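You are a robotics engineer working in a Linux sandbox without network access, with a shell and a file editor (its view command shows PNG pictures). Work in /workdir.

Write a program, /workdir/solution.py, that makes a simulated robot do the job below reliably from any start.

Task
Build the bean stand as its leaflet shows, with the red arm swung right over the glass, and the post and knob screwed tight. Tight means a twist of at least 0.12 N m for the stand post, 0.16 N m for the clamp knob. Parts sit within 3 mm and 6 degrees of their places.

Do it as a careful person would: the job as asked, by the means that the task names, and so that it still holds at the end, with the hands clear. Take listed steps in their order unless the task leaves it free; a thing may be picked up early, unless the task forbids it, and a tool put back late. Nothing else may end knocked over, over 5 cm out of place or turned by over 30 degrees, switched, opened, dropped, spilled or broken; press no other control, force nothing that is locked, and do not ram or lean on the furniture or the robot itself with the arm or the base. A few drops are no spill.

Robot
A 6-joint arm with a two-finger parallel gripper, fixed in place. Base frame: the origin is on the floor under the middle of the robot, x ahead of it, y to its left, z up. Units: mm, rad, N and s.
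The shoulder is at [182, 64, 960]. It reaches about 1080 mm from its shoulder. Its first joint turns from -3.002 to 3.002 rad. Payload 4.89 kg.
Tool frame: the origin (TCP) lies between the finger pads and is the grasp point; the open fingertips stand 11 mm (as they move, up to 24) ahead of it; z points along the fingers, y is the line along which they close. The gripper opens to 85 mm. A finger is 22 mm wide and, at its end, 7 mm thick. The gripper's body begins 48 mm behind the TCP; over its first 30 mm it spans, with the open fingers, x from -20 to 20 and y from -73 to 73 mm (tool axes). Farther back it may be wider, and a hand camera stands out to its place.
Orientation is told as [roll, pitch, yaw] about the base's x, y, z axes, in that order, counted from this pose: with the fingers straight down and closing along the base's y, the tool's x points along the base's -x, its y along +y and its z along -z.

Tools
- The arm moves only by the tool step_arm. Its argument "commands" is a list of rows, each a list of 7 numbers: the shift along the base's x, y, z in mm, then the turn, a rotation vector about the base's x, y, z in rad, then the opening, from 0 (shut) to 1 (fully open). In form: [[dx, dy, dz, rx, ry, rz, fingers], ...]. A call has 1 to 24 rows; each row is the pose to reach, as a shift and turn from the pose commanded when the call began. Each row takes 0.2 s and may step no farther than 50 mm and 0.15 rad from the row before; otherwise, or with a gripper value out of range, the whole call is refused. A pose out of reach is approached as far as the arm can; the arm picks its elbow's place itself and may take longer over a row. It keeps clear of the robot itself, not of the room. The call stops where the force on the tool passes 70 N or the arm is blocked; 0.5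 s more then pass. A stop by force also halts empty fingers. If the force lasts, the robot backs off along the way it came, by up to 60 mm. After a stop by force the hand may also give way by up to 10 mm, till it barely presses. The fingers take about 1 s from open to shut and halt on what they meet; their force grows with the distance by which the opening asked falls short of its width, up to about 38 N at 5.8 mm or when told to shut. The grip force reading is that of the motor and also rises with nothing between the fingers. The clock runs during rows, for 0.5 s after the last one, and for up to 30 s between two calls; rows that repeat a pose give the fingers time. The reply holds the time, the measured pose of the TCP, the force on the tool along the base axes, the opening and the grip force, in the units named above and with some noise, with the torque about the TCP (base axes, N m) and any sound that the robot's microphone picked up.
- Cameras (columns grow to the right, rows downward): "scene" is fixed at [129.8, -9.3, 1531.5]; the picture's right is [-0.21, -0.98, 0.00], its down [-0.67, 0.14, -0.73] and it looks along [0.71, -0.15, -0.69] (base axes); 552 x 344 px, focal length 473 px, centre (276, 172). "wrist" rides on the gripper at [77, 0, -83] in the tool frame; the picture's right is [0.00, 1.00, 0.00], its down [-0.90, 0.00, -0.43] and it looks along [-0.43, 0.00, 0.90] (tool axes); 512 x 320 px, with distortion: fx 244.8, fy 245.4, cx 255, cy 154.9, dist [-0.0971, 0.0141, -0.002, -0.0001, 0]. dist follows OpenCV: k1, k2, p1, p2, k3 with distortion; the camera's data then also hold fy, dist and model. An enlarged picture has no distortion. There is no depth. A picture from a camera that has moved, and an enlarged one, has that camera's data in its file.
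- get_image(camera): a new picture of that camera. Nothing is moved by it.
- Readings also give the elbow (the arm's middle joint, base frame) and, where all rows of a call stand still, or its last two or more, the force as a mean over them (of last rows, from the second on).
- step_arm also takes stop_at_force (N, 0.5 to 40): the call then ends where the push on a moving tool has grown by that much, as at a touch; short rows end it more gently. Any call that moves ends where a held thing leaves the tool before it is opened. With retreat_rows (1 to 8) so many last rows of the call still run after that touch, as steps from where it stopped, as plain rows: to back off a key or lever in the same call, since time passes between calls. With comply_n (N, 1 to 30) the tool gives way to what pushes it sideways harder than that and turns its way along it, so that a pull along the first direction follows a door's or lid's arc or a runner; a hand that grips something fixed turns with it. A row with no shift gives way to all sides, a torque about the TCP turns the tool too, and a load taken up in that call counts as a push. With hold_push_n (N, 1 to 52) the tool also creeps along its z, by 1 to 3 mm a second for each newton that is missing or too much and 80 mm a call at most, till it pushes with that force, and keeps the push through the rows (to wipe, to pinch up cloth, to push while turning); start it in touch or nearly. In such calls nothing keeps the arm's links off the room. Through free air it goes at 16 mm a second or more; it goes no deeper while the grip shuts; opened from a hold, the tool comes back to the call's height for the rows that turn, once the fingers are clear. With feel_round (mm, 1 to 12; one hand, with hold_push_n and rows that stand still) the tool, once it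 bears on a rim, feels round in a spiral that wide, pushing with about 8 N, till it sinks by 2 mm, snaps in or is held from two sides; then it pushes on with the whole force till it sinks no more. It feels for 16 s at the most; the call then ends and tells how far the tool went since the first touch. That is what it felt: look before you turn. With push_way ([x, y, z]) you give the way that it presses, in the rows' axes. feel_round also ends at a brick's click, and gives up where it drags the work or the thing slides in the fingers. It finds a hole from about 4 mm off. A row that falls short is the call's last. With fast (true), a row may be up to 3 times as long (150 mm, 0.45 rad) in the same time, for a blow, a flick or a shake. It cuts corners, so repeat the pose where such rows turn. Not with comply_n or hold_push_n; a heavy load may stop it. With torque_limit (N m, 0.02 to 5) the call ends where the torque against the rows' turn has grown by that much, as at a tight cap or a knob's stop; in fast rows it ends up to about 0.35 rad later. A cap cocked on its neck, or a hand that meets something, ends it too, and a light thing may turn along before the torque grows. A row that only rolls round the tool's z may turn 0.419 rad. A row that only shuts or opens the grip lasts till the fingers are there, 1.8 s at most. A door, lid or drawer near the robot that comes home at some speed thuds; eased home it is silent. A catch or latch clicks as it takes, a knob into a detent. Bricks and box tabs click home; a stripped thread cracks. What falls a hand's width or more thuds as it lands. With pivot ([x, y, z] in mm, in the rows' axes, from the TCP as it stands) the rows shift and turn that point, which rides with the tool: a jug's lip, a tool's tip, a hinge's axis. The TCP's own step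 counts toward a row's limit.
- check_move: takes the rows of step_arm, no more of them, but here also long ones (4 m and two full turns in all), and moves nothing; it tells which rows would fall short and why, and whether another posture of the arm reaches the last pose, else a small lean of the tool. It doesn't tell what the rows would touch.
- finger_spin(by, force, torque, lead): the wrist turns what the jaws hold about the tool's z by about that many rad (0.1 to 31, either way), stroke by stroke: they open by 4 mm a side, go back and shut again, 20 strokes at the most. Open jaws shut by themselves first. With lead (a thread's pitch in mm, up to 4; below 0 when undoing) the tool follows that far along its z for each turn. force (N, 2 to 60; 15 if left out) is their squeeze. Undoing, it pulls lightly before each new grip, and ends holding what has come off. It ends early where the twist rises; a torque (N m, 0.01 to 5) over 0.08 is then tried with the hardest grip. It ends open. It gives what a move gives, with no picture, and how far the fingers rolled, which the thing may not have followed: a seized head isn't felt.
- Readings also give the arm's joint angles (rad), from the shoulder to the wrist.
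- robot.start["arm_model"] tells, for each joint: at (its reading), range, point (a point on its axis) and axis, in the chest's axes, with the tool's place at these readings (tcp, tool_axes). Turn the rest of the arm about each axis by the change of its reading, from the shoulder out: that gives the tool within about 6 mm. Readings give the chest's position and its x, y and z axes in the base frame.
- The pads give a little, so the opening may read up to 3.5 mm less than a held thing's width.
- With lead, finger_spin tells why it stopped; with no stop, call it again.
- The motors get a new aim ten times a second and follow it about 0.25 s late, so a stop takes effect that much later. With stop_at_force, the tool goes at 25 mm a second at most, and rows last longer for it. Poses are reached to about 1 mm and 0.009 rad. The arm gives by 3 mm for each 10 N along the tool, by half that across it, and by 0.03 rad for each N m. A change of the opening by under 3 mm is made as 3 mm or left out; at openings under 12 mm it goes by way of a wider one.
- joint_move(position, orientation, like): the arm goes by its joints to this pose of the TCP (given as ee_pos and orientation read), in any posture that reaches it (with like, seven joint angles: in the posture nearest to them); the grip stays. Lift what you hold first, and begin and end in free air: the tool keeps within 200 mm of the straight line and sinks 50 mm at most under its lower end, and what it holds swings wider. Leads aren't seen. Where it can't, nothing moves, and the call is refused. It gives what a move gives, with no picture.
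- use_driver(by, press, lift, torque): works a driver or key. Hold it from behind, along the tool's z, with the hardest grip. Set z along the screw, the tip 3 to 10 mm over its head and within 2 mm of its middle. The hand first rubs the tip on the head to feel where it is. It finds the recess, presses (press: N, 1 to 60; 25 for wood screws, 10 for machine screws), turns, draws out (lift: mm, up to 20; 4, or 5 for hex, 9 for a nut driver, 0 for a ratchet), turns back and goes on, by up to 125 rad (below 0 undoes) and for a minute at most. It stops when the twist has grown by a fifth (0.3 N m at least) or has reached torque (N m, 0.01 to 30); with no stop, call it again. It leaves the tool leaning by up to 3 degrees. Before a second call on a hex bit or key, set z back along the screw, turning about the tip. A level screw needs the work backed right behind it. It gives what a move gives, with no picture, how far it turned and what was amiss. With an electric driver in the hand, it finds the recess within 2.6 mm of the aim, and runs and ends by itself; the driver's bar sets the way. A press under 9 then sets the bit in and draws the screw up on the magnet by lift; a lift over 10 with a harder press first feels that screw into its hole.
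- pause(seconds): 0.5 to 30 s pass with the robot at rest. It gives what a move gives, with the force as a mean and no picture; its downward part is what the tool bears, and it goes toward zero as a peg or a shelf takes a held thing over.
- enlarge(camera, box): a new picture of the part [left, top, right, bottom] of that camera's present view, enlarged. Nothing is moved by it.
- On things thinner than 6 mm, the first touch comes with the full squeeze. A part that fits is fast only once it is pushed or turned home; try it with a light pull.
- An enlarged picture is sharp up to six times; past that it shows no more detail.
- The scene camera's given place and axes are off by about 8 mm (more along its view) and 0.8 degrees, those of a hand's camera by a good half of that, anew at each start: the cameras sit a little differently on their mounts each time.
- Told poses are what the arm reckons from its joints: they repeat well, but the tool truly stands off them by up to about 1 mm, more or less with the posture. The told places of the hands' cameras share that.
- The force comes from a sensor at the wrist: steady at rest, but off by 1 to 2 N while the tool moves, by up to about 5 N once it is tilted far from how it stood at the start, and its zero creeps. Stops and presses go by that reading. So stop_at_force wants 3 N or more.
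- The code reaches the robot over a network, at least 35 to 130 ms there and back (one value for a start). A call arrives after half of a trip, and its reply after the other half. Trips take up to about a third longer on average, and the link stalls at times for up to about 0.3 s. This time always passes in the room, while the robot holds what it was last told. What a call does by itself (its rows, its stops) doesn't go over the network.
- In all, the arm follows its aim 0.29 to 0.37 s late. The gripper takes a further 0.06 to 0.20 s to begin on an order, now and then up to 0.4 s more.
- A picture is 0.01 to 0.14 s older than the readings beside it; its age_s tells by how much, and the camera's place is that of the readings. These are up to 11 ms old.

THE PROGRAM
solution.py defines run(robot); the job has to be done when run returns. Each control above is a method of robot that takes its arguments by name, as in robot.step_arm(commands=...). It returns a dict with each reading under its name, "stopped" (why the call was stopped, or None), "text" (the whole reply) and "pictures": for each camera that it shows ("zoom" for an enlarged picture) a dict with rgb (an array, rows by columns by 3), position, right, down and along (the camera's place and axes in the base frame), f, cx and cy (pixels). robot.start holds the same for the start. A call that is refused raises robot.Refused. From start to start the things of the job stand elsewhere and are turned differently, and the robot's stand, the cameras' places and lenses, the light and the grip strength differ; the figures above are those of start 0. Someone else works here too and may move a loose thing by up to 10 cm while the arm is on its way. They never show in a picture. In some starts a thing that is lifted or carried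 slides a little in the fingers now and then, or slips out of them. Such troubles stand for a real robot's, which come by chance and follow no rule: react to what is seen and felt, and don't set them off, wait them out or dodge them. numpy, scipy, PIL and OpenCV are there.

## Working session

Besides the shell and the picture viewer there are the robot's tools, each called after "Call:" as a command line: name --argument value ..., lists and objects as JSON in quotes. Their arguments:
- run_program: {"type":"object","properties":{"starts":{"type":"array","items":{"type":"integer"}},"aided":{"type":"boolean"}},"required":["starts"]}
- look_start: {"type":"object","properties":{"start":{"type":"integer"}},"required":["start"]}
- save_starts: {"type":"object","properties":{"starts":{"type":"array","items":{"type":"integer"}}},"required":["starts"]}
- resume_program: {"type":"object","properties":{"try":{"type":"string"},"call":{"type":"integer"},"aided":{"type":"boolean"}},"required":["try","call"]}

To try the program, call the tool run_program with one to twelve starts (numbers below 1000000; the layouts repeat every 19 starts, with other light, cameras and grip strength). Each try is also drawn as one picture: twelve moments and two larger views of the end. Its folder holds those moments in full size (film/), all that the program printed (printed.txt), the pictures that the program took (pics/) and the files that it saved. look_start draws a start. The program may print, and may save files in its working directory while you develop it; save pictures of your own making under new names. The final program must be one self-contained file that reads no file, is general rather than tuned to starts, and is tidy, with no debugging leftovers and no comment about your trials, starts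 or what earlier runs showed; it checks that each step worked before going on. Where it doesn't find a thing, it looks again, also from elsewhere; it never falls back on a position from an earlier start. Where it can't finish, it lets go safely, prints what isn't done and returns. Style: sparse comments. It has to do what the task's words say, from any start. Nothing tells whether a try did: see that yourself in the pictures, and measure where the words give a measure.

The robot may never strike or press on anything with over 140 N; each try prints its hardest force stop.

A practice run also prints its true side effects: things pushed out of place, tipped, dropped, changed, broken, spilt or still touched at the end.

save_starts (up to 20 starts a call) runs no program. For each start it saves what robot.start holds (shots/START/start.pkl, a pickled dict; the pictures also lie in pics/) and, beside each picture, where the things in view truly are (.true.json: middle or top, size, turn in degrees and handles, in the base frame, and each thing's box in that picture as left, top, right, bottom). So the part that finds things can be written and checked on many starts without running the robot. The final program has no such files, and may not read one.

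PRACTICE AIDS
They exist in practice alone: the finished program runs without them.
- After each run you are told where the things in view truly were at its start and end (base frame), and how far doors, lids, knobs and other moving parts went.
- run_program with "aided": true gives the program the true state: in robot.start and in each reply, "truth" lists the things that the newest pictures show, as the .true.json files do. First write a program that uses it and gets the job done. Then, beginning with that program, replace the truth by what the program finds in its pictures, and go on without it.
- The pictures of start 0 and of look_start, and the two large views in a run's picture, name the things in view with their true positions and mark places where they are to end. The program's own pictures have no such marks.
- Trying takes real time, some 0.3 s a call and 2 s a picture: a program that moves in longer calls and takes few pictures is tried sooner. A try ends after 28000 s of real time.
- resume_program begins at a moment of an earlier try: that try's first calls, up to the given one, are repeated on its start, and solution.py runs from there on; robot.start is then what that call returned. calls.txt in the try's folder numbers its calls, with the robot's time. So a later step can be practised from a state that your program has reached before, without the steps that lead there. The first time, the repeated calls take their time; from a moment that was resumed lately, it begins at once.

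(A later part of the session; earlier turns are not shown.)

Call:
run_program --starts '[89,90,91,92]'

```text
start 89: the program ran to its end; ended at 1047 s after 514 calls; force stops 0; side effects: none; picture: runs/057_start89/film.png
truly, at the start (base frame, mm): stand base middle [975.0, 129.0, 741.0], turned -44.0 degrees; glass cradle middle [1013.0, -176.0, 742.0], turned 145.0 degrees; measuring glass middle [859.0, -59.0, 763.0], turned -6.0 degrees; spacer sleeve middle [924.0, -227.0, 745.0], turned -39.0 degrees; swing arm middle [756.0, 23.0, 741.0], turned -56.0 degrees; bean hopper middle [819.0, 310.0, 772.0], turned 125.0 degrees; stopper rod middle [755.0, 175.0, 806.0], turned -45.0 degrees; hopper cover middle [813.0, 109.0, 742.0], turned -136.0 degrees; stand post middle [714.0, 134.0, 800.0], turned -45.0 degrees; clamp knob middle [590.0, 118.0, 741.0], turned 84.0 degrees; red bulb middle [503.0, 268.0, 772.0], turned -45.0 degrees; dome night light middle [442.0, 329.0, 773.0], turned -45.0 degrees; blue bulb adapter middle [564.0, 207.0, 777.0], turned -45.0 degrees; blue bulb middle [559.0, 325.0, 772.0], turned -45.0 degrees; yellow bulb adapter middle [499.0, 385.0, 777.0], turned -45.0 degrees; green bulb adapter middle [620.0, 264.0, 777.0], turned -45.0 degrees
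truly, at the end (base frame, mm): stand base middle [975.0, 129.0, 741.0], turned -44.0 degrees; glass cradle middle [1007.0, 97.0, 756.0], turned 162.0 degrees; measuring glass middle [1007.0, 97.0, 781.0], turned 7.0 degrees; spacer sleeve middle [935.0, 167.0, 830.0], turned -19.0 degrees; swing arm middle [973.0, 130.0, 854.0], turned -45.0 degrees; bean hopper middle [1007.0, 97.0, 868.0], turned 118.0 degrees; stopper rod middle [1007.0, 96.0, 900.0], turned -57.0 degrees; hopper cover middle [1007.0, 96.0, 917.0], turned 119.0 degrees; stand post middle [935.0, 167.0, 810.0], turned -58.0 degrees; clamp knob middle [935.0, 167.0, 878.0], turned 134.0 degrees; bean stand leaflet middle [1092.0, 250.0, 863.0], turned -45.0 degrees; green bulb adapter middle [620.0, 264.0, 777.0], turned -45.0 degrees
truly, parts that move: brown mailer left inner wall turns from 90 (shut) to 0 (open) degrees: 0 at the start, 0 to 0 on the way, 0 at the end; brown mailer left wall top turns from 90 (shut) to 0 (open) degrees: 0 at the start, 0 to 0 on the way, 0 at the end; brown mailer left outer wall turns from 90 (shut) to 0 (open) degrees: -0 at the start, -0 to -0 on the way, -0 at the end; brown mailer left front ear turns from 90 (shut) to 0 (open) degrees: -0 at the start, -0 to -0 on the way, -0 at the end; brown mailer left back ear turns from 90 (shut) to 0 (open) degrees: 0 at the start, 0 to 0 on the way, 0 at the end
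The bean stand is built.

start 90: the program ran to its end; ended at 1034 s after 539 calls; force stops 0; side effects: none; picture: runs/057_start90/film.png
truly, at the start (base frame, mm): stand base middle [855.0, 15.0, 741.0], turned 127.0 degrees; glass cradle middle [1015.0, -108.0, 742.0], turned 118.0 degrees; measuring glass middle [843.0, -251.0, 763.0], turned 23.0 degrees; spacer sleeve middle [681.0, 222.0, 745.0], turned 135.0 degrees; swing arm middle [742.0, -53.0, 741.0], turned -74.0 degrees; bean hopper middle [509.0, 13.0, 772.0], turned -92.0 degrees; stopper rod middle [649.0, 69.0, 806.0], turned -45.0 degrees; hopper cover middle [807.0, -156.0, 742.0], turned 66.0 degrees; stand post middle [608.0, 28.0, 800.0], turned -45.0 degrees; clamp knob middle [628.0, -99.0, 741.0], turned 100.0 degrees; blue bulb adapter middle [457.0, 101.0, 777.0], turned -45.0 degrees
truly, at the end (base frame, mm): stand base middle [854.0, 14.0, 741.0], turned 127.0 degrees; glass cradle middle [827.0, 50.0, 756.0], turned 126.0 degrees; measuring glass middle [826.0, 50.0, 781.0], turned 45.0 degrees; spacer sleeve middle [887.0, -30.0, 830.0], turned 161.0 degrees; swing arm middle [856.0, 13.0, 854.0], turned 126.0 degrees; bean hopper middle [828.0, 51.0, 868.0], turned -84.0 degrees; stopper rod middle [827.0, 52.0, 900.0], turned -43.0 degrees; hopper cover middle [826.0, 52.0, 917.0], turned 75.0 degrees; stand post middle [887.0, -30.0, 810.0], turned -75.0 degrees; clamp knob middle [887.0, -30.0, 878.0], turned 169.0 degrees; bean stand leaflet middle [950.0, 183.0, 863.0], turned -45.0 degrees; green bulb adapter middle [514.0, 158.0, 777.0], turned -45.0 degrees
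truly, parts that move: brown mailer left inner wall turns from 90 (shut) to 0 (open) degrees: 0 at the start, 0 to 0 on the way, 0 at the end; brown mailer left back ear turns from 90 (shut) to 0 (open) degrees: 0 at the start, 0 to 0 on the way, 0 at the end; brown mailer left lid wing turns from 90 (shut) to 0 (open) degrees: 0 at the start, 0 to 0 on the way, 0 at the end; brown mailer left wall top turns from 90 (shut) to 0 (open) degrees: 0 at the start, 0 to 0 on the way, 0 at the end; brown mailer left outer wall turns from 90 (shut) to 0 (open) degrees: -0 at the start, -0 to -0 on the way, -0 at the end; brown mailer left front ear turns from 90 (shut) to 0 (open) degrees: -0 at the start, -0 to -0 on the way, -0 at the end
Trouble: the knob is not where it was expected.
The bean stand is built.

start 91: the program ran to its end; ended at 980 s after 514 calls; force stops 0; side effects: none; picture: runs/057_start91/film.png
truly, at the start (base frame, mm): stand base middle [814.0, 57.0, 741.0], turned -47.0 degrees; glass cradle middle [947.0, -45.0, 742.0], turned 128.0 degrees; measuring glass middle [870.0, -224.0, 763.0], turned -77.0 degrees; spacer sleeve middle [824.0, -277.0, 745.0], turned -33.0 degrees; swing arm middle [690.0, -9.0, 741.0], turned -58.0 degrees; bean hopper middle [636.0, 214.0, 772.0], turned -119.0 degrees; stopper rod middle [614.0, 105.0, 806.0], turned -45.0 degrees; hopper cover middle [728.0, -187.0, 742.0], turned 103.0 degrees; stand post middle [573.0, 64.0, 800.0], turned -45.0 degrees; clamp knob middle [609.0, -81.0, 741.0], turned 56.0 degrees
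truly, at the end (base frame, mm): stand base middle [814.0, 57.0, 741.0], turned -47.0 degrees; glass cradle middle [845.0, 24.0, 756.0], turned 109.0 degrees; measuring glass middle [845.0, 25.0, 781.0], turned -61.0 degrees; spacer sleeve middle [776.0, 97.0, 830.0], turned -10.0 degrees; swing arm middle [812.0, 58.0, 854.0], turned -47.0 degrees; bean hopper middle [844.0, 24.0, 868.0], turned -135.0 degrees; stopper rod middle [844.0, 23.0, 900.0], turned -50.0 degrees; hopper cover middle [845.0, 23.0, 917.0], turned 173.0 degrees; stand post middle [776.0, 97.0, 810.0], turned -70.0 degrees; clamp knob middle [776.0, 97.0, 878.0], turned 71.0 degrees; bean stand leaflet middle [950.0, 179.0, 863.0], turned -45.0 degrees
truly, parts that move: brown mailer left inner wall turns from 90 (shut) to 0 (open) degrees: 0 at the start, 0 to 0 on the way, 0 at the end; brown mailer left wall top turns from 90 (shut) to 0 (open) degrees: 0 at the start, 0 to 0 on the way, 0 at the end; brown mailer left outer wall turns from 90 (shut) to 0 (open) degrees: -0 at the start, -0 to -0 on the way, -0 at the end; brown mailer left front ear turns from 90 (shut) to 0 (open) degrees: -0 at the start, -0 to -0 on the way, -0 at the end; brown mailer left back ear turns from 90 (shut) to 0 (open) degrees: 0 at the start, 0 to 0 on the way, 0 at the end; brown mailer left lid wing turns from 90 (shut) to 0 (open) degrees: 0 at the start, 0 to 0 on the way, 0 at the end
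The bean stand is built.

start 92: the program ran to its end; ended at 905 s after 444 calls; force stops 0; side effects: none; picture: runs/057_start92/film.png
truly, at the start (base frame, mm): stand base middle [836.0, 93.0, 741.0], turned -30.0 degrees; glass cradle middle [1069.0, -98.0, 742.0], turned 62.0 degrees; measuring glass middle [916.0, -82.0, 763.0], turned 118.0 degrees; spacer sleeve middle [739.0, 265.0, 745.0], turned -166.0 degrees; swing arm middle [790.0, -107.0, 741.0], turned -42.0 degrees; bean hopper middle [626.0, -60.0, 772.0], turned 81.0 degrees; stopper rod middle [649.0, 140.0, 806.0], turned -45.0 degrees; hopper cover middle [533.0, 43.0, 742.0], turned 68.0 degrees; stand post middle [608.0, 99.0, 800.0], turned -45.0 degrees; clamp knob middle [725.0, -141.0, 741.0], turned -29.0 degrees; blue bulb adapter middle [458.0, 172.0, 777.0], turned -45.0 degrees
truly, at the end (base frame, mm): stand base middle [836.0, 93.0, 741.0], turned -30.0 degrees; glass cradle middle [875.0, 71.0, 756.0], turned 138.0 degrees; measuring glass middle [876.0, 71.0, 781.0], turned 127.0 degrees; spacer sleeve middle [788.0, 120.0, 830.0], turned 151.0 degrees; swing arm middle [834.0, 94.0, 854.0], turned -30.0 degrees; bean hopper middle [876.0, 71.0, 868.0], turned 97.0 degrees; stopper rod middle [877.0, 71.0, 900.0], turned -50.0 degrees; hopper cover middle [877.0, 71.0, 917.0], turned 58.0 degrees; stand post middle [788.0, 120.0, 810.0], turned -65.0 degrees; clamp knob middle [788.0, 120.0, 878.0], turned 1.0 degrees; bean stand leaflet middle [985.0, 215.0, 863.0], turned -45.0 degrees
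truly, parts that move: brown mailer left inner wall turns from 90 (shut) to 0 (open) degrees: 0 at the start, 0 to 0 on the way, 0 at the end; brown mailer left wall top turns from 90 (shut) to 0 (open) degrees: 0 at the start, 0 to 0 on the way, 0 at the end; brown mailer left outer wall turns from 90 (shut) to 0 (open) degrees: -0 at the start, -0 to -0 on the way, -0 at the end; brown mailer left back ear turns from 90 (shut) to 0 (open) degrees: 0 at the start, 0 to 0 on the way, 0 at the end; brown mailer left lid wing turns from 90 (shut) to 0 (open) degrees: 0 at the start, 0 to 0 on the way, 0 at the end
The bean stand is built.
```

View /workdir/runs/057_start90/film.png

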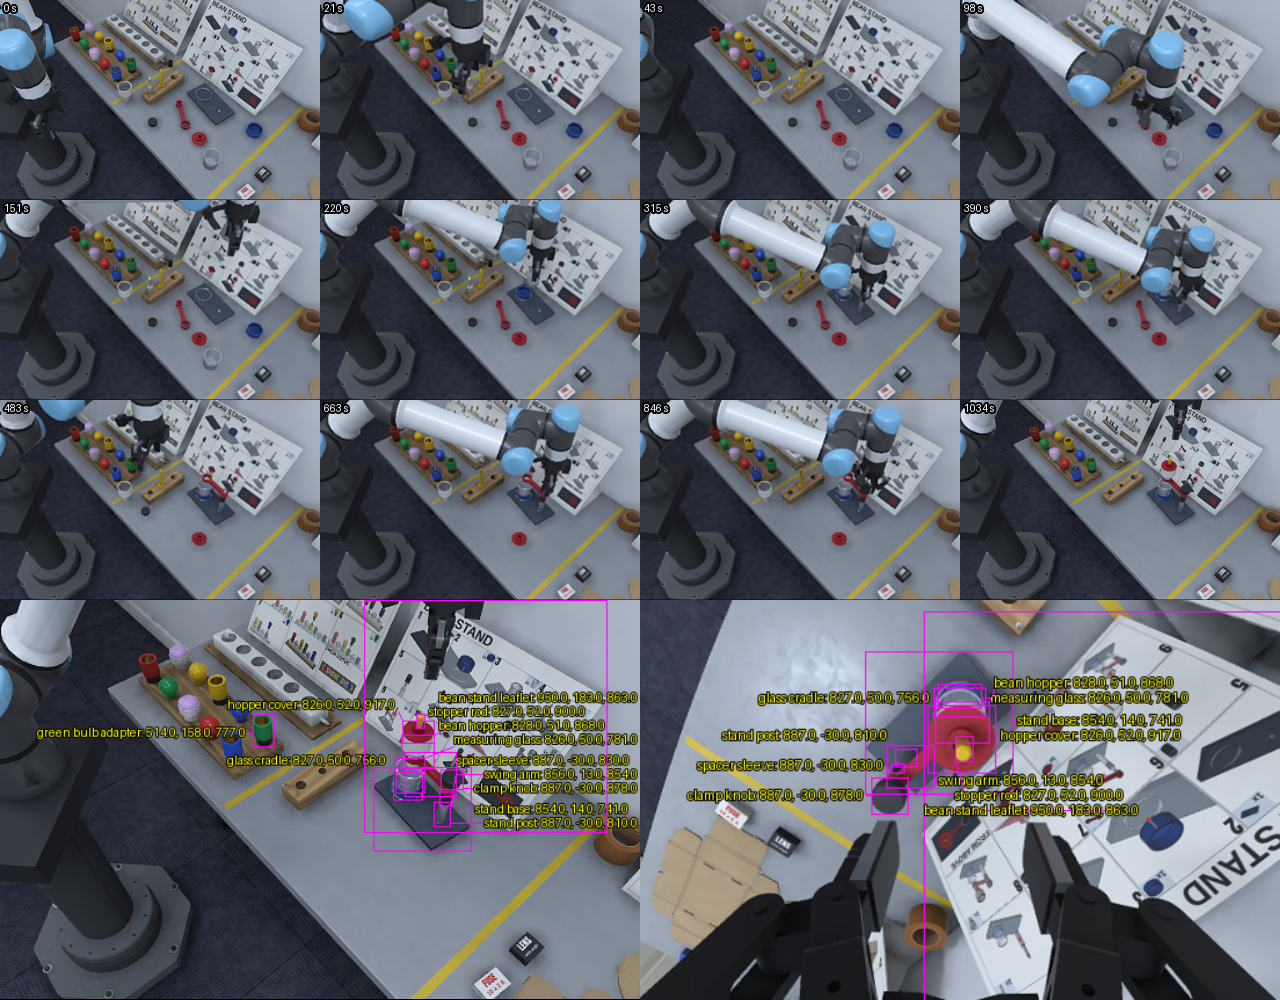

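```bash
cd /workdir; cat runs/057_start90/printed.txt; wc -l runs/057_start90/calls.txt; ls runs/057_start90/pics | wc -l; df -h /workdir | tail -1
```

```text
Trouble: the knob is not where it was expected.
The bean stand is built.
539 runs/057_start90/calls.txt
328
/dev/vda        252G  8.6G   73G  11% /
```

Call:
run_program --starts '[93,94,95,96,97,98,99,100]'

```text
start 93: the program ran to its end; ended at 948 s after 481 calls; force stops 0; side effects: none; picture: runs/058_start93/film.png
truly, at the start (base frame, mm): stand base middle [760.0, 37.0, 741.0], turned -48.0 degrees; glass cradle middle [943.0, -64.0, 742.0], turned -149.0 degrees; measuring glass middle [883.0, -228.0, 763.0], turned 134.0 degrees; spacer sleeve middle [514.0, -15.0, 745.0], turned 120.0 degrees; swing arm middle [699.0, -78.0, 741.0], turned -36.0 degrees; bean hopper middle [665.0, 230.0, 772.0], turned 138.0 degrees; stopper rod middle [614.0, 105.0, 806.0], turned -45.0 degrees; hopper cover middle [818.0, -160.0, 742.0], turned -112.0 degrees; stand post middle [573.0, 64.0, 800.0], turned -45.0 degrees; clamp knob middle [797.0, -257.0, 741.0], turned 51.0 degrees
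truly, at the end (base frame, mm): stand base middle [760.0, 37.0, 741.0], turned -49.0 degrees; glass cradle middle [790.0, 3.0, 756.0], turned -152.0 degrees; measuring glass middle [791.0, 4.0, 781.0], turned 148.0 degrees; spacer sleeve middle [724.0, 79.0, 830.0], turned 103.0 degrees; swing arm middle [759.0, 39.0, 854.0], turned -49.0 degrees; bean hopper middle [790.0, 3.0, 868.0], turned 118.0 degrees; stopper rod middle [791.0, 3.0, 900.0], turned -52.0 degrees; hopper cover middle [792.0, 3.0, 917.0], turned -106.0 degrees; stand post middle [723.0, 79.0, 810.0], turned -72.0 degrees; clamp knob middle [724.0, 79.0, 878.0], turned 75.0 degrees; bean stand leaflet middle [950.0, 179.0, 863.0], turned -45.0 degrees
truly, parts that move: brown mailer left inner wall turns from 90 (shut) to 0 (open) degrees: 0 at the start, 0 to 0 on the way, 0 at the end; brown mailer left wall top turns from 90 (shut) to 0 (open) degrees: 0 at the start, 0 to 0 on the way, 0 at the end; brown mailer left outer wall turns from 90 (shut) to 0 (open) degrees: -0 at the start, -0 to -0 on the way, -0 at the end; brown mailer left lid wing turns from 90 (shut) to 0 (open) degrees: 0 at the start, 0 to 0 on the way, 0 at the end; brown mailer left back ear turns from 90 (shut) to 0 (open) degrees: 0 at the start, 0 to 0 on the way, 0 at the end; brown mailer left front ear turns from 90 (shut) to 0 (open) degrees: -0 at the start, -0 to -0 on the way, -0 at the end
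The bean stand is built.

start 94: the program ran to its end; ended at 1021 s after 542 calls; force stops 0; side effects: none; picture: runs/058_start94/film.png
truly, at the start (base frame, mm): stand base middle [772.0, 174.0, 741.0], turned -50.0 degrees; glass cradle middle [967.0, -45.0, 742.0], turned -66.0 degrees; measuring glass middle [844.0, -8.0, 763.0], turned -57.0 degrees; spacer sleeve middle [792.0, -58.0, 745.0], turned -141.0 degrees; swing arm middle [647.0, 89.0, 741.0], turned 113.0 degrees; bean hopper middle [645.0, 338.0, 772.0], turned -102.0 degrees; stopper rod middle [578.0, 211.0, 806.0], turned -45.0 degrees; hopper cover middle [711.0, -116.0, 742.0], turned 44.0 degrees; stand post middle [537.0, 170.0, 800.0], turned -45.0 degrees; clamp knob middle [578.0, 19.0, 741.0], turned -128.0 degrees; blue bulb adapter middle [387.0, 243.0, 777.0], turned -45.0 degrees; green bulb adapter middle [443.0, 299.0, 777.0], turned -45.0 degrees; red bulb middle [326.0, 303.0, 772.0], turned -45.0 degrees; blue bulb middle [383.0, 360.0, 772.0], turned -45.0 degrees
truly, at the end (base frame, mm): stand base middle [772.0, 174.0, 741.0], turned -50.0 degrees; glass cradle middle [802.0, 140.0, 756.0], turned -99.0 degrees; measuring glass middle [803.0, 140.0, 781.0], turned -47.0 degrees; spacer sleeve middle [737.0, 216.0, 830.0], turned -125.0 degrees; swing arm middle [771.0, 176.0, 854.0], turned -50.0 degrees; bean hopper middle [801.0, 139.0, 868.0], turned -121.0 degrees; stopper rod middle [802.0, 138.0, 900.0], turned -52.0 degrees; hopper cover middle [803.0, 138.0, 917.0], turned 68.0 degrees; stand post middle [737.0, 216.0, 810.0], turned -57.0 degrees; clamp knob middle [737.0, 216.0, 878.0], turned -113.0 degrees; bean stand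 leaflet middle [921.0, 281.0, 863.0], turned -45.0 degrees
truly, parts that move: brown mailer left inner wall turns from 90 (shut) to 0 (open) degrees: 0 at the start, 0 to 0 on the way, 0 at the end; brown mailer left wall top turns from 90 (shut) to 0 (open) degrees: 0 at the start, 0 to 0 on the way, 0 at the end; brown mailer left outer wall turns from 90 (shut) to 0 (open) degrees: -0 at the start, -0 to -0 on the way, -0 at the end; brown mailer left front ear turns from 90 (shut) to 0 (open) degrees: -0 at the start, -0 to -0 on the way, -0 at the end; brown mailer left back ear turns from 90 (shut) to 0 (open) degrees: 0 at the start, 0 to 0 on the way, 0 at the end; brown mailer left lid wing turns from 90 (shut) to 0 (open) degrees: 0 at the start, 0 to 0 on the way, 0 at the end
The bean stand is built.

start 95: the program ran to its end; ended at 972 s after 512 calls; force stops 0; side effects: none; picture: runs/058_start95/film.png
truly, at the start (base frame, mm): stand base middle [928.0, 89.0, 741.0], turned -51.0 degrees; glass cradle middle [988.0, -206.0, 742.0], turned -1.0 degrees; measuring glass middle [1019.0, -63.0, 763.0], turned -11.0 degrees; spacer sleeve middle [940.0, -95.0, 745.0], turned 146.0 degrees; swing arm middle [806.0, 40.0, 741.0], turned -70.0 degrees; bean hopper middle [641.0, 1.0, 772.0], turned -46.0 degrees; stopper rod middle [720.0, 140.0, 806.0], turned -45.0 degrees; hopper cover middle [759.0, -117.0, 742.0], turned -127.0 degrees; stand post middle [679.0, 99.0, 800.0], turned -45.0 degrees; clamp knob middle [690.0, -80.0, 741.0], turned -118.0 degrees; blue bulb adapter middle [528.0, 172.0, 777.0], turned -45.0 degrees
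truly, at the end (base frame, mm): stand base middle [928.0, 90.0, 741.0], turned -51.0 degrees; glass cradle middle [957.0, 55.0, 756.0], turned 22.0 degrees; measuring glass middle [956.0, 55.0, 781.0], turned -4.0 degrees; spacer sleeve middle [894.0, 133.0, 830.0], turned 142.0 degrees; swing arm middle [927.0, 91.0, 854.0], turned -52.0 degrees; bean hopper middle [956.0, 54.0, 868.0], turned -39.0 degrees; stopper rod middle [956.0, 53.0, 900.0], turned -51.0 degrees; hopper cover middle [956.0, 53.0, 917.0], turned -112.0 degrees; stand post middle [893.0, 132.0, 810.0], turned -64.0 degrees; clamp knob middle [894.0, 132.0, 878.0], turned -93.0 degrees; bean stand leaflet middle [1056.0, 215.0, 863.0], turned -45.0 degrees
truly, parts that move: brown mailer left inner wall turns from 90 (shut) to 0 (open) degrees: 0 at the start, 0 to 0 on the way, 0 at the end; brown mailer left wall top turns from 90 (shut) to 0 (open) degrees: 0 at the start, 0 to 0 on the way, 0 at the end; brown mailer left front ear turns from 90 (shut) to 0 (open) degrees: -0 at the start, -0 to -0 on the way, -0 at the end; brown mailer left outer wall turns from 90 (shut) to 0 (open) degrees: -0 at the start, -0 to -0 on the way, -0 at the end
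The bean stand is built.

start 96: the program ran to its end; ended at 1102 s after 528 calls; force stops 0; side effects: none; picture: runs/058_start96/film.png
truly, at the start (base frame, mm): stand base middle [796.0, 103.0, 741.0], turned -57.0 degrees; glass cradle middle [967.0, -42.0, 742.0], turned 51.0 degrees; measuring glass middle [856.0, -104.0, 763.0], turned -6.0 degrees; spacer sleeve middle [685.0, 327.0, 745.0], turned -40.0 degrees; swing arm middle [744.0, -8.0, 741.0], turned -43.0 degrees; bean hopper middle [609.0, 39.0, 772.0], turned 7.0 degrees; stopper rod middle [614.0, 175.0, 806.0], turned -45.0 degrees; hopper cover middle [782.0, -162.0, 742.0], turned 143.0 degrees; stand post middle [573.0, 134.0, 800.0], turned -45.0 degrees; clamp knob middle [703.0, -85.0, 741.0], turned -122.0 degrees; blue bulb adapter middle [422.0, 207.0, 777.0], turned -45.0 degrees; green bulb adapter middle [479.0, 264.0, 777.0], turned -45.0 degrees; red bulb middle [361.0, 268.0, 772.0], turned -45.0 degrees; blue bulb middle [418.0, 325.0, 772.0], turned -45.0 degrees
truly, at the end (base frame, mm): stand base middle [796.0, 103.0, 741.0], turned -57.0 degrees; glass cradle middle [820.0, 66.0, 756.0], turned 57.0 degrees; measuring glass middle [820.0, 67.0, 781.0], turned 6.0 degrees; spacer sleeve middle [766.0, 149.0, 830.0], turned -57.0 degrees; swing arm middle [795.0, 105.0, 854.0], turned -57.0 degrees; bean hopper middle [820.0, 66.0, 868.0], turned -96.0 degrees; stopper rod middle [820.0, 65.0, 900.0], turned -55.0 degrees; hopper cover middle [821.0, 65.0, 917.0], turned 161.0 degrees; stand post middle [766.0, 149.0, 810.0], turned -58.0 degrees; clamp knob middle [766.0, 149.0, 878.0], turned -97.0 degrees; bean stand leaflet middle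 [952.0, 239.0, 863.0], turned -45.0 degrees; lens box middle [986.0, -173.0, 739.0], turned 43.0 degrees
truly, parts that move: brown mailer left inner wall turns from 90 (shut) to 0 (open) degrees: 0 at the start, 0 to 0 on the way, 0 at the end; brown mailer left wall top turns from 90 (shut) to 0 (open) degrees: 0 at the start, 0 to 0 on the way, 0 at the end; brown mailer left lid wing turns from 90 (shut) to 0 (open) degrees: 0 at the start, 0 to 0 on the way, 0 at the end; brown mailer left back ear turns from 90 (shut) to 0 (open) degrees: 0 at the start, 0 to 0 on the way, 0 at the end; brown mailer left outer wall turns from 90 (shut) to 0 (open) degrees: -0 at the start, -0 to -0 on the way, -0 at the end; brown mailer left front ear turns from 90 (shut) to 0 (open) degrees: -0 at the start, -0 to -0 on the way, -0 at the end; brown mailer front wall turns from 90 (shut) to 0 (open) degrees: 0 at the start, 0 to 0 on the way, 0 at the end
Trouble: the hopper is not where it was expected.
The bean stand is built.

start 97: the program ran to its end; ended at 1022 s after 540 calls; force stops 0; side effects: none; picture: runs/058_start97/film.png
truly, at the start (base frame, mm): stand base middle [869.0, -2.0, 741.0], turned -50.0 degrees; glass cradle middle [999.0, -150.0, 742.0], turned -169.0 degrees; measuring glass middle [842.0, -130.0, 763.0], turned 124.0 degrees; spacer sleeve middle [724.0, 14.0, 745.0], turned -174.0 degrees; swing arm middle [683.0, -67.0, 741.0], turned -45.0 degrees; bean hopper middle [666.0, 215.0, 772.0], turned -55.0 degrees; stopper rod middle [649.0, 69.0, 806.0], turned -45.0 degrees; hopper cover middle [877.0, -272.0, 742.0], turned 2.0 degrees; stand post middle [608.0, 28.0, 800.0], turned -45.0 degrees; clamp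 knob middle [725.0, -210.0, 741.0], turned 147.0 degrees; dome night light middle [336.0, 223.0, 773.0], turned -45.0 degrees; red bulb middle [397.0, 162.0, 772.0], turned -45.0 degrees; yellow bulb adapter middle [392.0, 279.0, 777.0], turned -45.0 degrees; blue bulb middle [453.0, 218.0, 772.0], turned -45.0 degrees; blue bulb adapter middle [457.0, 101.0, 777.0], turned -45.0 degrees; green bulb adapter middle [514.0, 158.0, 777.0], turned -45.0 degrees
truly, at the end (base frame, mm): stand base middle [869.0, -2.0, 741.0], turned -49.0 degrees; glass cradle middle [898.0, -37.0, 756.0], turned -97.0 degrees; measuring glass middle [897.0, -37.0, 781.0], turned 132.0 degrees; spacer sleeve middle [833.0, 40.0, 830.0], turned 25.0 degrees; swing arm middle [868.0, -1.0, 854.0], turned -50.0 degrees; bean hopper middle [898.0, -36.0, 868.0], turned -45.0 degrees; stopper rod middle [898.0, -37.0, 900.0], turned -50.0 degrees; hopper cover middle [899.0, -37.0, 917.0], turned 19.0 degrees; stand post middle [833.0, 40.0, 810.0], turned -70.0 degrees; clamp knob middle [833.0, 40.0, 878.0], turned 169.0 degrees; bean stand leaflet middle [959.0, 162.0, 863.0], turned -45.0 degrees; lens box middle [1022.0, -279.0, 739.0], turned 43.0 degrees
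truly, parts that move: brown mailer left inner wall turns from 90 (shut) to 0 (open) degrees: 0 at the start, 0 to 0 on the way, 0 at the end; brown mailer left wall top turns from 90 (shut) to 0 (open) degrees: 0 at the start, 0 to 0 on the way, 0 at the end; brown mailer left back ear turns from 90 (shut) to 0 (open) degrees: 0 at the start, 0 to 0 on the way, 0 at the end; brown mailer left outer wall turns from 90 (shut) to 0 (open) degrees: -0 at the start, -0 to -0 on the way, -0 at the end; brown mailer left lid wing turns from 90 (shut) to 0 (open) degrees: 0 at the start, 0 to 0 on the way, 0 at the end; brown mailer left front ear turns from 90 (shut) to 0 (open) degrees: -0 at the start, -0 to -0 on the way, -0 at the end
The bean stand is built.

start 98: the program ran to its end; ended at 930 s after 491 calls; force stops 0; side effects: none; picture: runs/058_start98/film.png
truly, at the start (base frame, mm): stand base middle [770.0, 41.0, 741.0], turned -36.0 degrees; glass cradle middle [894.0, -58.0, 742.0], turned 134.0 degrees; measuring glass middle [904.0, -204.0, 763.0], turned -97.0 degrees; spacer sleeve middle [559.0, -82.0, 745.0], turned -108.0 degrees; swing arm middle [692.0, -104.0, 741.0], turned 57.0 degrees; bean hopper middle [642.0, -24.0, 772.0], turned 124.0 degrees; stopper rod middle [578.0, 69.0, 806.0], turned -45.0 degrees; hopper cover middle [769.0, -267.0, 742.0], turned 42.0 degrees; stand post middle [537.0, 28.0, 800.0], turned -45.0 degrees; clamp knob middle [619.0, -199.0, 741.0], turned -161.0 degrees
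truly, at the end (base frame, mm): stand base middle [770.0, 41.0, 741.0], turned -36.0 degrees; glass cradle middle [806.0, 14.0, 756.0], turned 131.0 degrees; measuring glass middle [807.0, 15.0, 781.0], turned -85.0 degrees; spacer sleeve middle [725.0, 73.0, 830.0], turned -7.0 degrees; swing arm middle [768.0, 41.0, 854.0], turned -37.0 degrees; bean hopper middle [806.0, 13.0, 868.0], turned 131.0 degrees; stopper rod middle [806.0, 13.0, 900.0], turned -47.0 degrees; hopper cover middle [807.0, 13.0, 917.0], turned 63.0 degrees; stand post middle [725.0, 73.0, 810.0], turned -75.0 degrees; clamp knob middle [725.0, 73.0, 878.0], turned -133.0 degrees; bean stand leaflet middle [926.0, 134.0, 863.0], turned -45.0 degrees
truly, parts that move: brown mailer left inner wall turns from 90 (shut) to 0 (open) degrees: 0 at the start, 0 to 0 on the way, 0 at the end; brown mailer left lid wing turns from 90 (shut) to 0 (open) degrees: 0 at the start, 0 to 0 on the way, 0 at the end; brown mailer left wall top turns from 90 (shut) to 0 (open) degrees: 0 at the start, 0 to 0 on the way, 0 at the end; brown mailer left back ear turns from 90 (shut) to 0 (open) degrees: 0 at the start, 0 to 0 on the way, 0 at the end; brown mailer left outer wall turns from 90 (shut) to 0 (open) degrees: -0 at the start, -0 to -0 on the way, -0 at the end; brown mailer left front ear turns from 90 (shut) to 0 (open) degrees: -0 at the start, -0 to -0 on the way, -0 at the end; brown mailer front wall turns from 90 (shut) to 0 (open) degrees: 0 at the start, 0 to 0 on the way, 0 at the end
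The bean stand is built.

start 99: the program ran to its end; ended at 1350 s after 668 calls; force stops 0; side effects: none; picture: runs/058_start99/film.png
truly, at the start (base frame, mm): stand base middle [791.0, 67.0, 741.0], turned -38.0 degrees; glass cradle middle [999.0, -140.0, 742.0], turned 173.0 degrees; measuring glass middle [951.0, -38.0, 763.0], turned -58.0 degrees; spacer sleeve middle [734.0, -44.0, 745.0], turned -5.0 degrees; swing arm middle [626.0, 12.0, 741.0], turned -59.0 degrees; bean hopper middle [506.0, 15.0, 772.0], turned 123.0 degrees; stopper rod middle [578.0, 140.0, 806.0], turned -45.0 degrees; hopper cover middle [783.0, -104.0, 742.0], turned 111.0 degrees; stand post middle [537.0, 99.0, 800.0], turned -45.0 degrees; clamp knob middle [687.0, -127.0, 741.0], turned -26.0 degrees; blue bulb adapter middle [387.0, 172.0, 777.0], turned -45.0 degrees; green bulb adapter middle [443.0, 228.0, 777.0], turned -45.0 degrees; red bulb middle [326.0, 233.0, 772.0], turned -45.0 degrees; blue bulb middle [383.0, 289.0, 772.0], turned -45.0 degrees; dome night light middle [265.0, 293.0, 773.0], turned -45.0 degrees; yellow bulb adapter middle [322.0, 350.0, 777.0], turned -45.0 degrees
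truly, at the end (base frame, mm): stand base middle [790.0, 67.0, 741.0], turned -38.0 degrees; glass cradle middle [825.0, 39.0, 756.0], turned 116.0 degrees; measuring glass middle [825.0, 39.0, 781.0], turned -69.0 degrees; spacer sleeve middle [747.0, 100.0, 830.0], turned 70.0 degrees; swing arm middle [789.0, 67.0, 854.0], turned -39.0 degrees; bean hopper middle [825.0, 38.0, 868.0], turned 139.0 degrees; stopper rod middle [825.0, 38.0, 900.0], turned -53.0 degrees; hopper cover middle [826.0, 37.0, 917.0], turned 122.0 degrees; stand post middle [747.0, 100.0, 810.0], turned -65.0 degrees; clamp knob middle [747.0, 100.0, 878.0], turned -8.0 degrees; bean stand leaflet middle [898.0, 228.0, 863.0], turned -45.0 degrees; lens box middle [951.0, -209.0, 739.0], turned 43.0 degrees
truly, parts that move: brown mailer left back ear turns from 90 (shut) to 0 (open) degrees: 0 at the start, 0 to 0 on the way, 0 at the end; brown mailer left lid wing turns from 90 (shut) to 0 (open) degrees: 0 at the start, 0 to 0 on the way, 0 at the end; brown mailer left inner wall turns from 90 (shut) to 0 (open) degrees: 0 at the start, 0 to 0 on the way, 0 at the end; brown mailer left wall top turns from 90 (shut) to 0 (open) degrees: 0 at the start, 0 to 0 on the way, 0 at the end; brown mailer left outer wall turns from 90 (shut) to 0 (open) degrees: -0 at the start, -0 to -0 on the way, -0 at the end; brown mailer left front ear turns from 90 (shut) to 0 (open) degrees: -0 at the start, -0 to -0 on the way, -0 at the end; brown mailer lid turns from 90 (shut) to 0 (open) degrees: -0 at the start, -0 to -0 on the way, -0 at the end
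Trouble: the part slipped out of the fingers.
The bean stand is built.

start 100: the program ran to its end; ended at 898 s after 443 calls; force stops 0; side effects: none; picture: runs/058_start100/film.png
truly, at the start (base frame, mm): stand base middle [843.0, 71.0, 741.0], turned -45.0 degrees; glass cradle middle [853.0, -135.0, 742.0], turned 78.0 degrees; measuring glass middle [923.0, -64.0, 763.0], turned 12.0 degrees; spacer sleeve middle [690.0, 62.0, 745.0], turned -139.0 degrees; swing arm middle [761.0, -46.0, 741.0], turned 158.0 degrees; bean hopper middle [613.0, 197.0, 772.0], turned 104.0 degrees; stopper rod middle [649.0, 140.0, 806.0], turned -45.0 degrees; hopper cover middle [697.0, -142.0, 742.0], turned -74.0 degrees; stand post middle [608.0, 99.0, 800.0], turned -45.0 degrees; clamp knob middle [631.0, -2.0, 741.0], turned 69.0 degrees; blue bulb adapter middle [458.0, 172.0, 777.0], turned -45.0 degrees; green bulb adapter middle [514.0, 228.0, 777.0], turned -45.0 degrees
truly, at the end (base frame, mm): stand base middle [842.0, 70.0, 741.0], turned -45.0 degrees; glass cradle middle [875.0, 38.0, 756.0], turned 157.0 degrees; measuring glass middle [875.0, 37.0, 781.0], turned 18.0 degrees; spacer sleeve middle [804.0, 110.0, 830.0], turned -121.0 degrees; swing arm middle [841.0, 72.0, 854.0], turned -46.0 degrees; bean hopper middle [875.0, 38.0, 868.0], turned 118.0 degrees; stopper rod middle [876.0, 37.0, 900.0], turned -53.0 degrees; hopper cover middle [876.0, 37.0, 917.0], turned -53.0 degrees; stand post middle [804.0, 109.0, 810.0], turned -62.0 degrees; clamp knob middle [804.0, 109.0, 878.0], turned 109.0 degrees; bean stand leaflet middle [938.0, 228.0, 863.0], turned -43.0 degrees; lens box middle [1022.0, -209.0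, 739.0], turned 43.0 degrees
truly, parts that move: brown mailer left inner wall turns from 90 (shut) to 0 (open) degrees: 0 at the start, 0 to 0 on the way, 0 at the end; brown mailer left outer wall turns from 90 (shut) to 0 (open) degrees: -0 at the start, -0 to -0 on the way, -0 at the end; brown mailer left front ear turns from 90 (shut) to 0 (open) degrees: -0 at the start, -0 to -0 on the way, -0 at the end; brown mailer left back ear turns from 90 (shut) to 0 (open) degrees: 0 at the start, 0 to 0 on the way, 0 at the end; brown mailer left wall top turns from 90 (shut) to 0 (open) degrees: 0 at the start, 0 to 0 on the way, 0 at the end; brown mailer left lid wing turns from 90 (shut) to 0 (open) degrees: 0 at the start, 0 to 0 on the way, 0 at the end
The bean stand is built.
```

View /workdir/runs/058_start99/film.png

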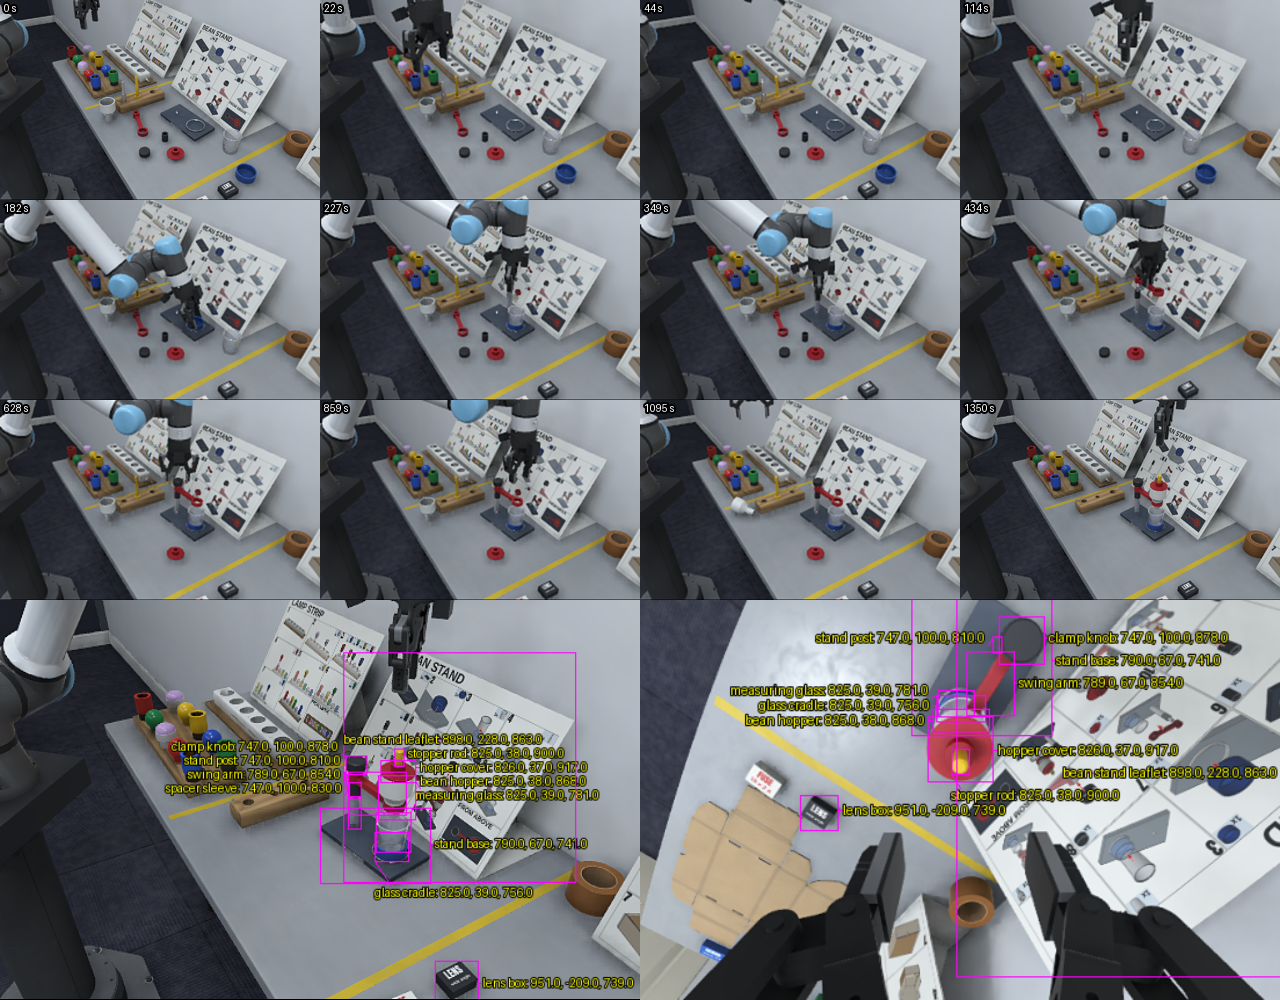

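```bash
cd /workdir; cat runs/058_start99/printed.txt; head -5 runs/058_start99/calls.txt; grep -n -i "left the tool\|thud\|stopp" runs/058_start99/calls.txt | head
```

```text
Trouble: the part slipped out of the fingers.
The bean stand is built.
1 1.3 s step_arm
2 4.2 s step_arm
3 4.2 s get_image
4 6.0 s step_arm
5 6.0 s get_image
```

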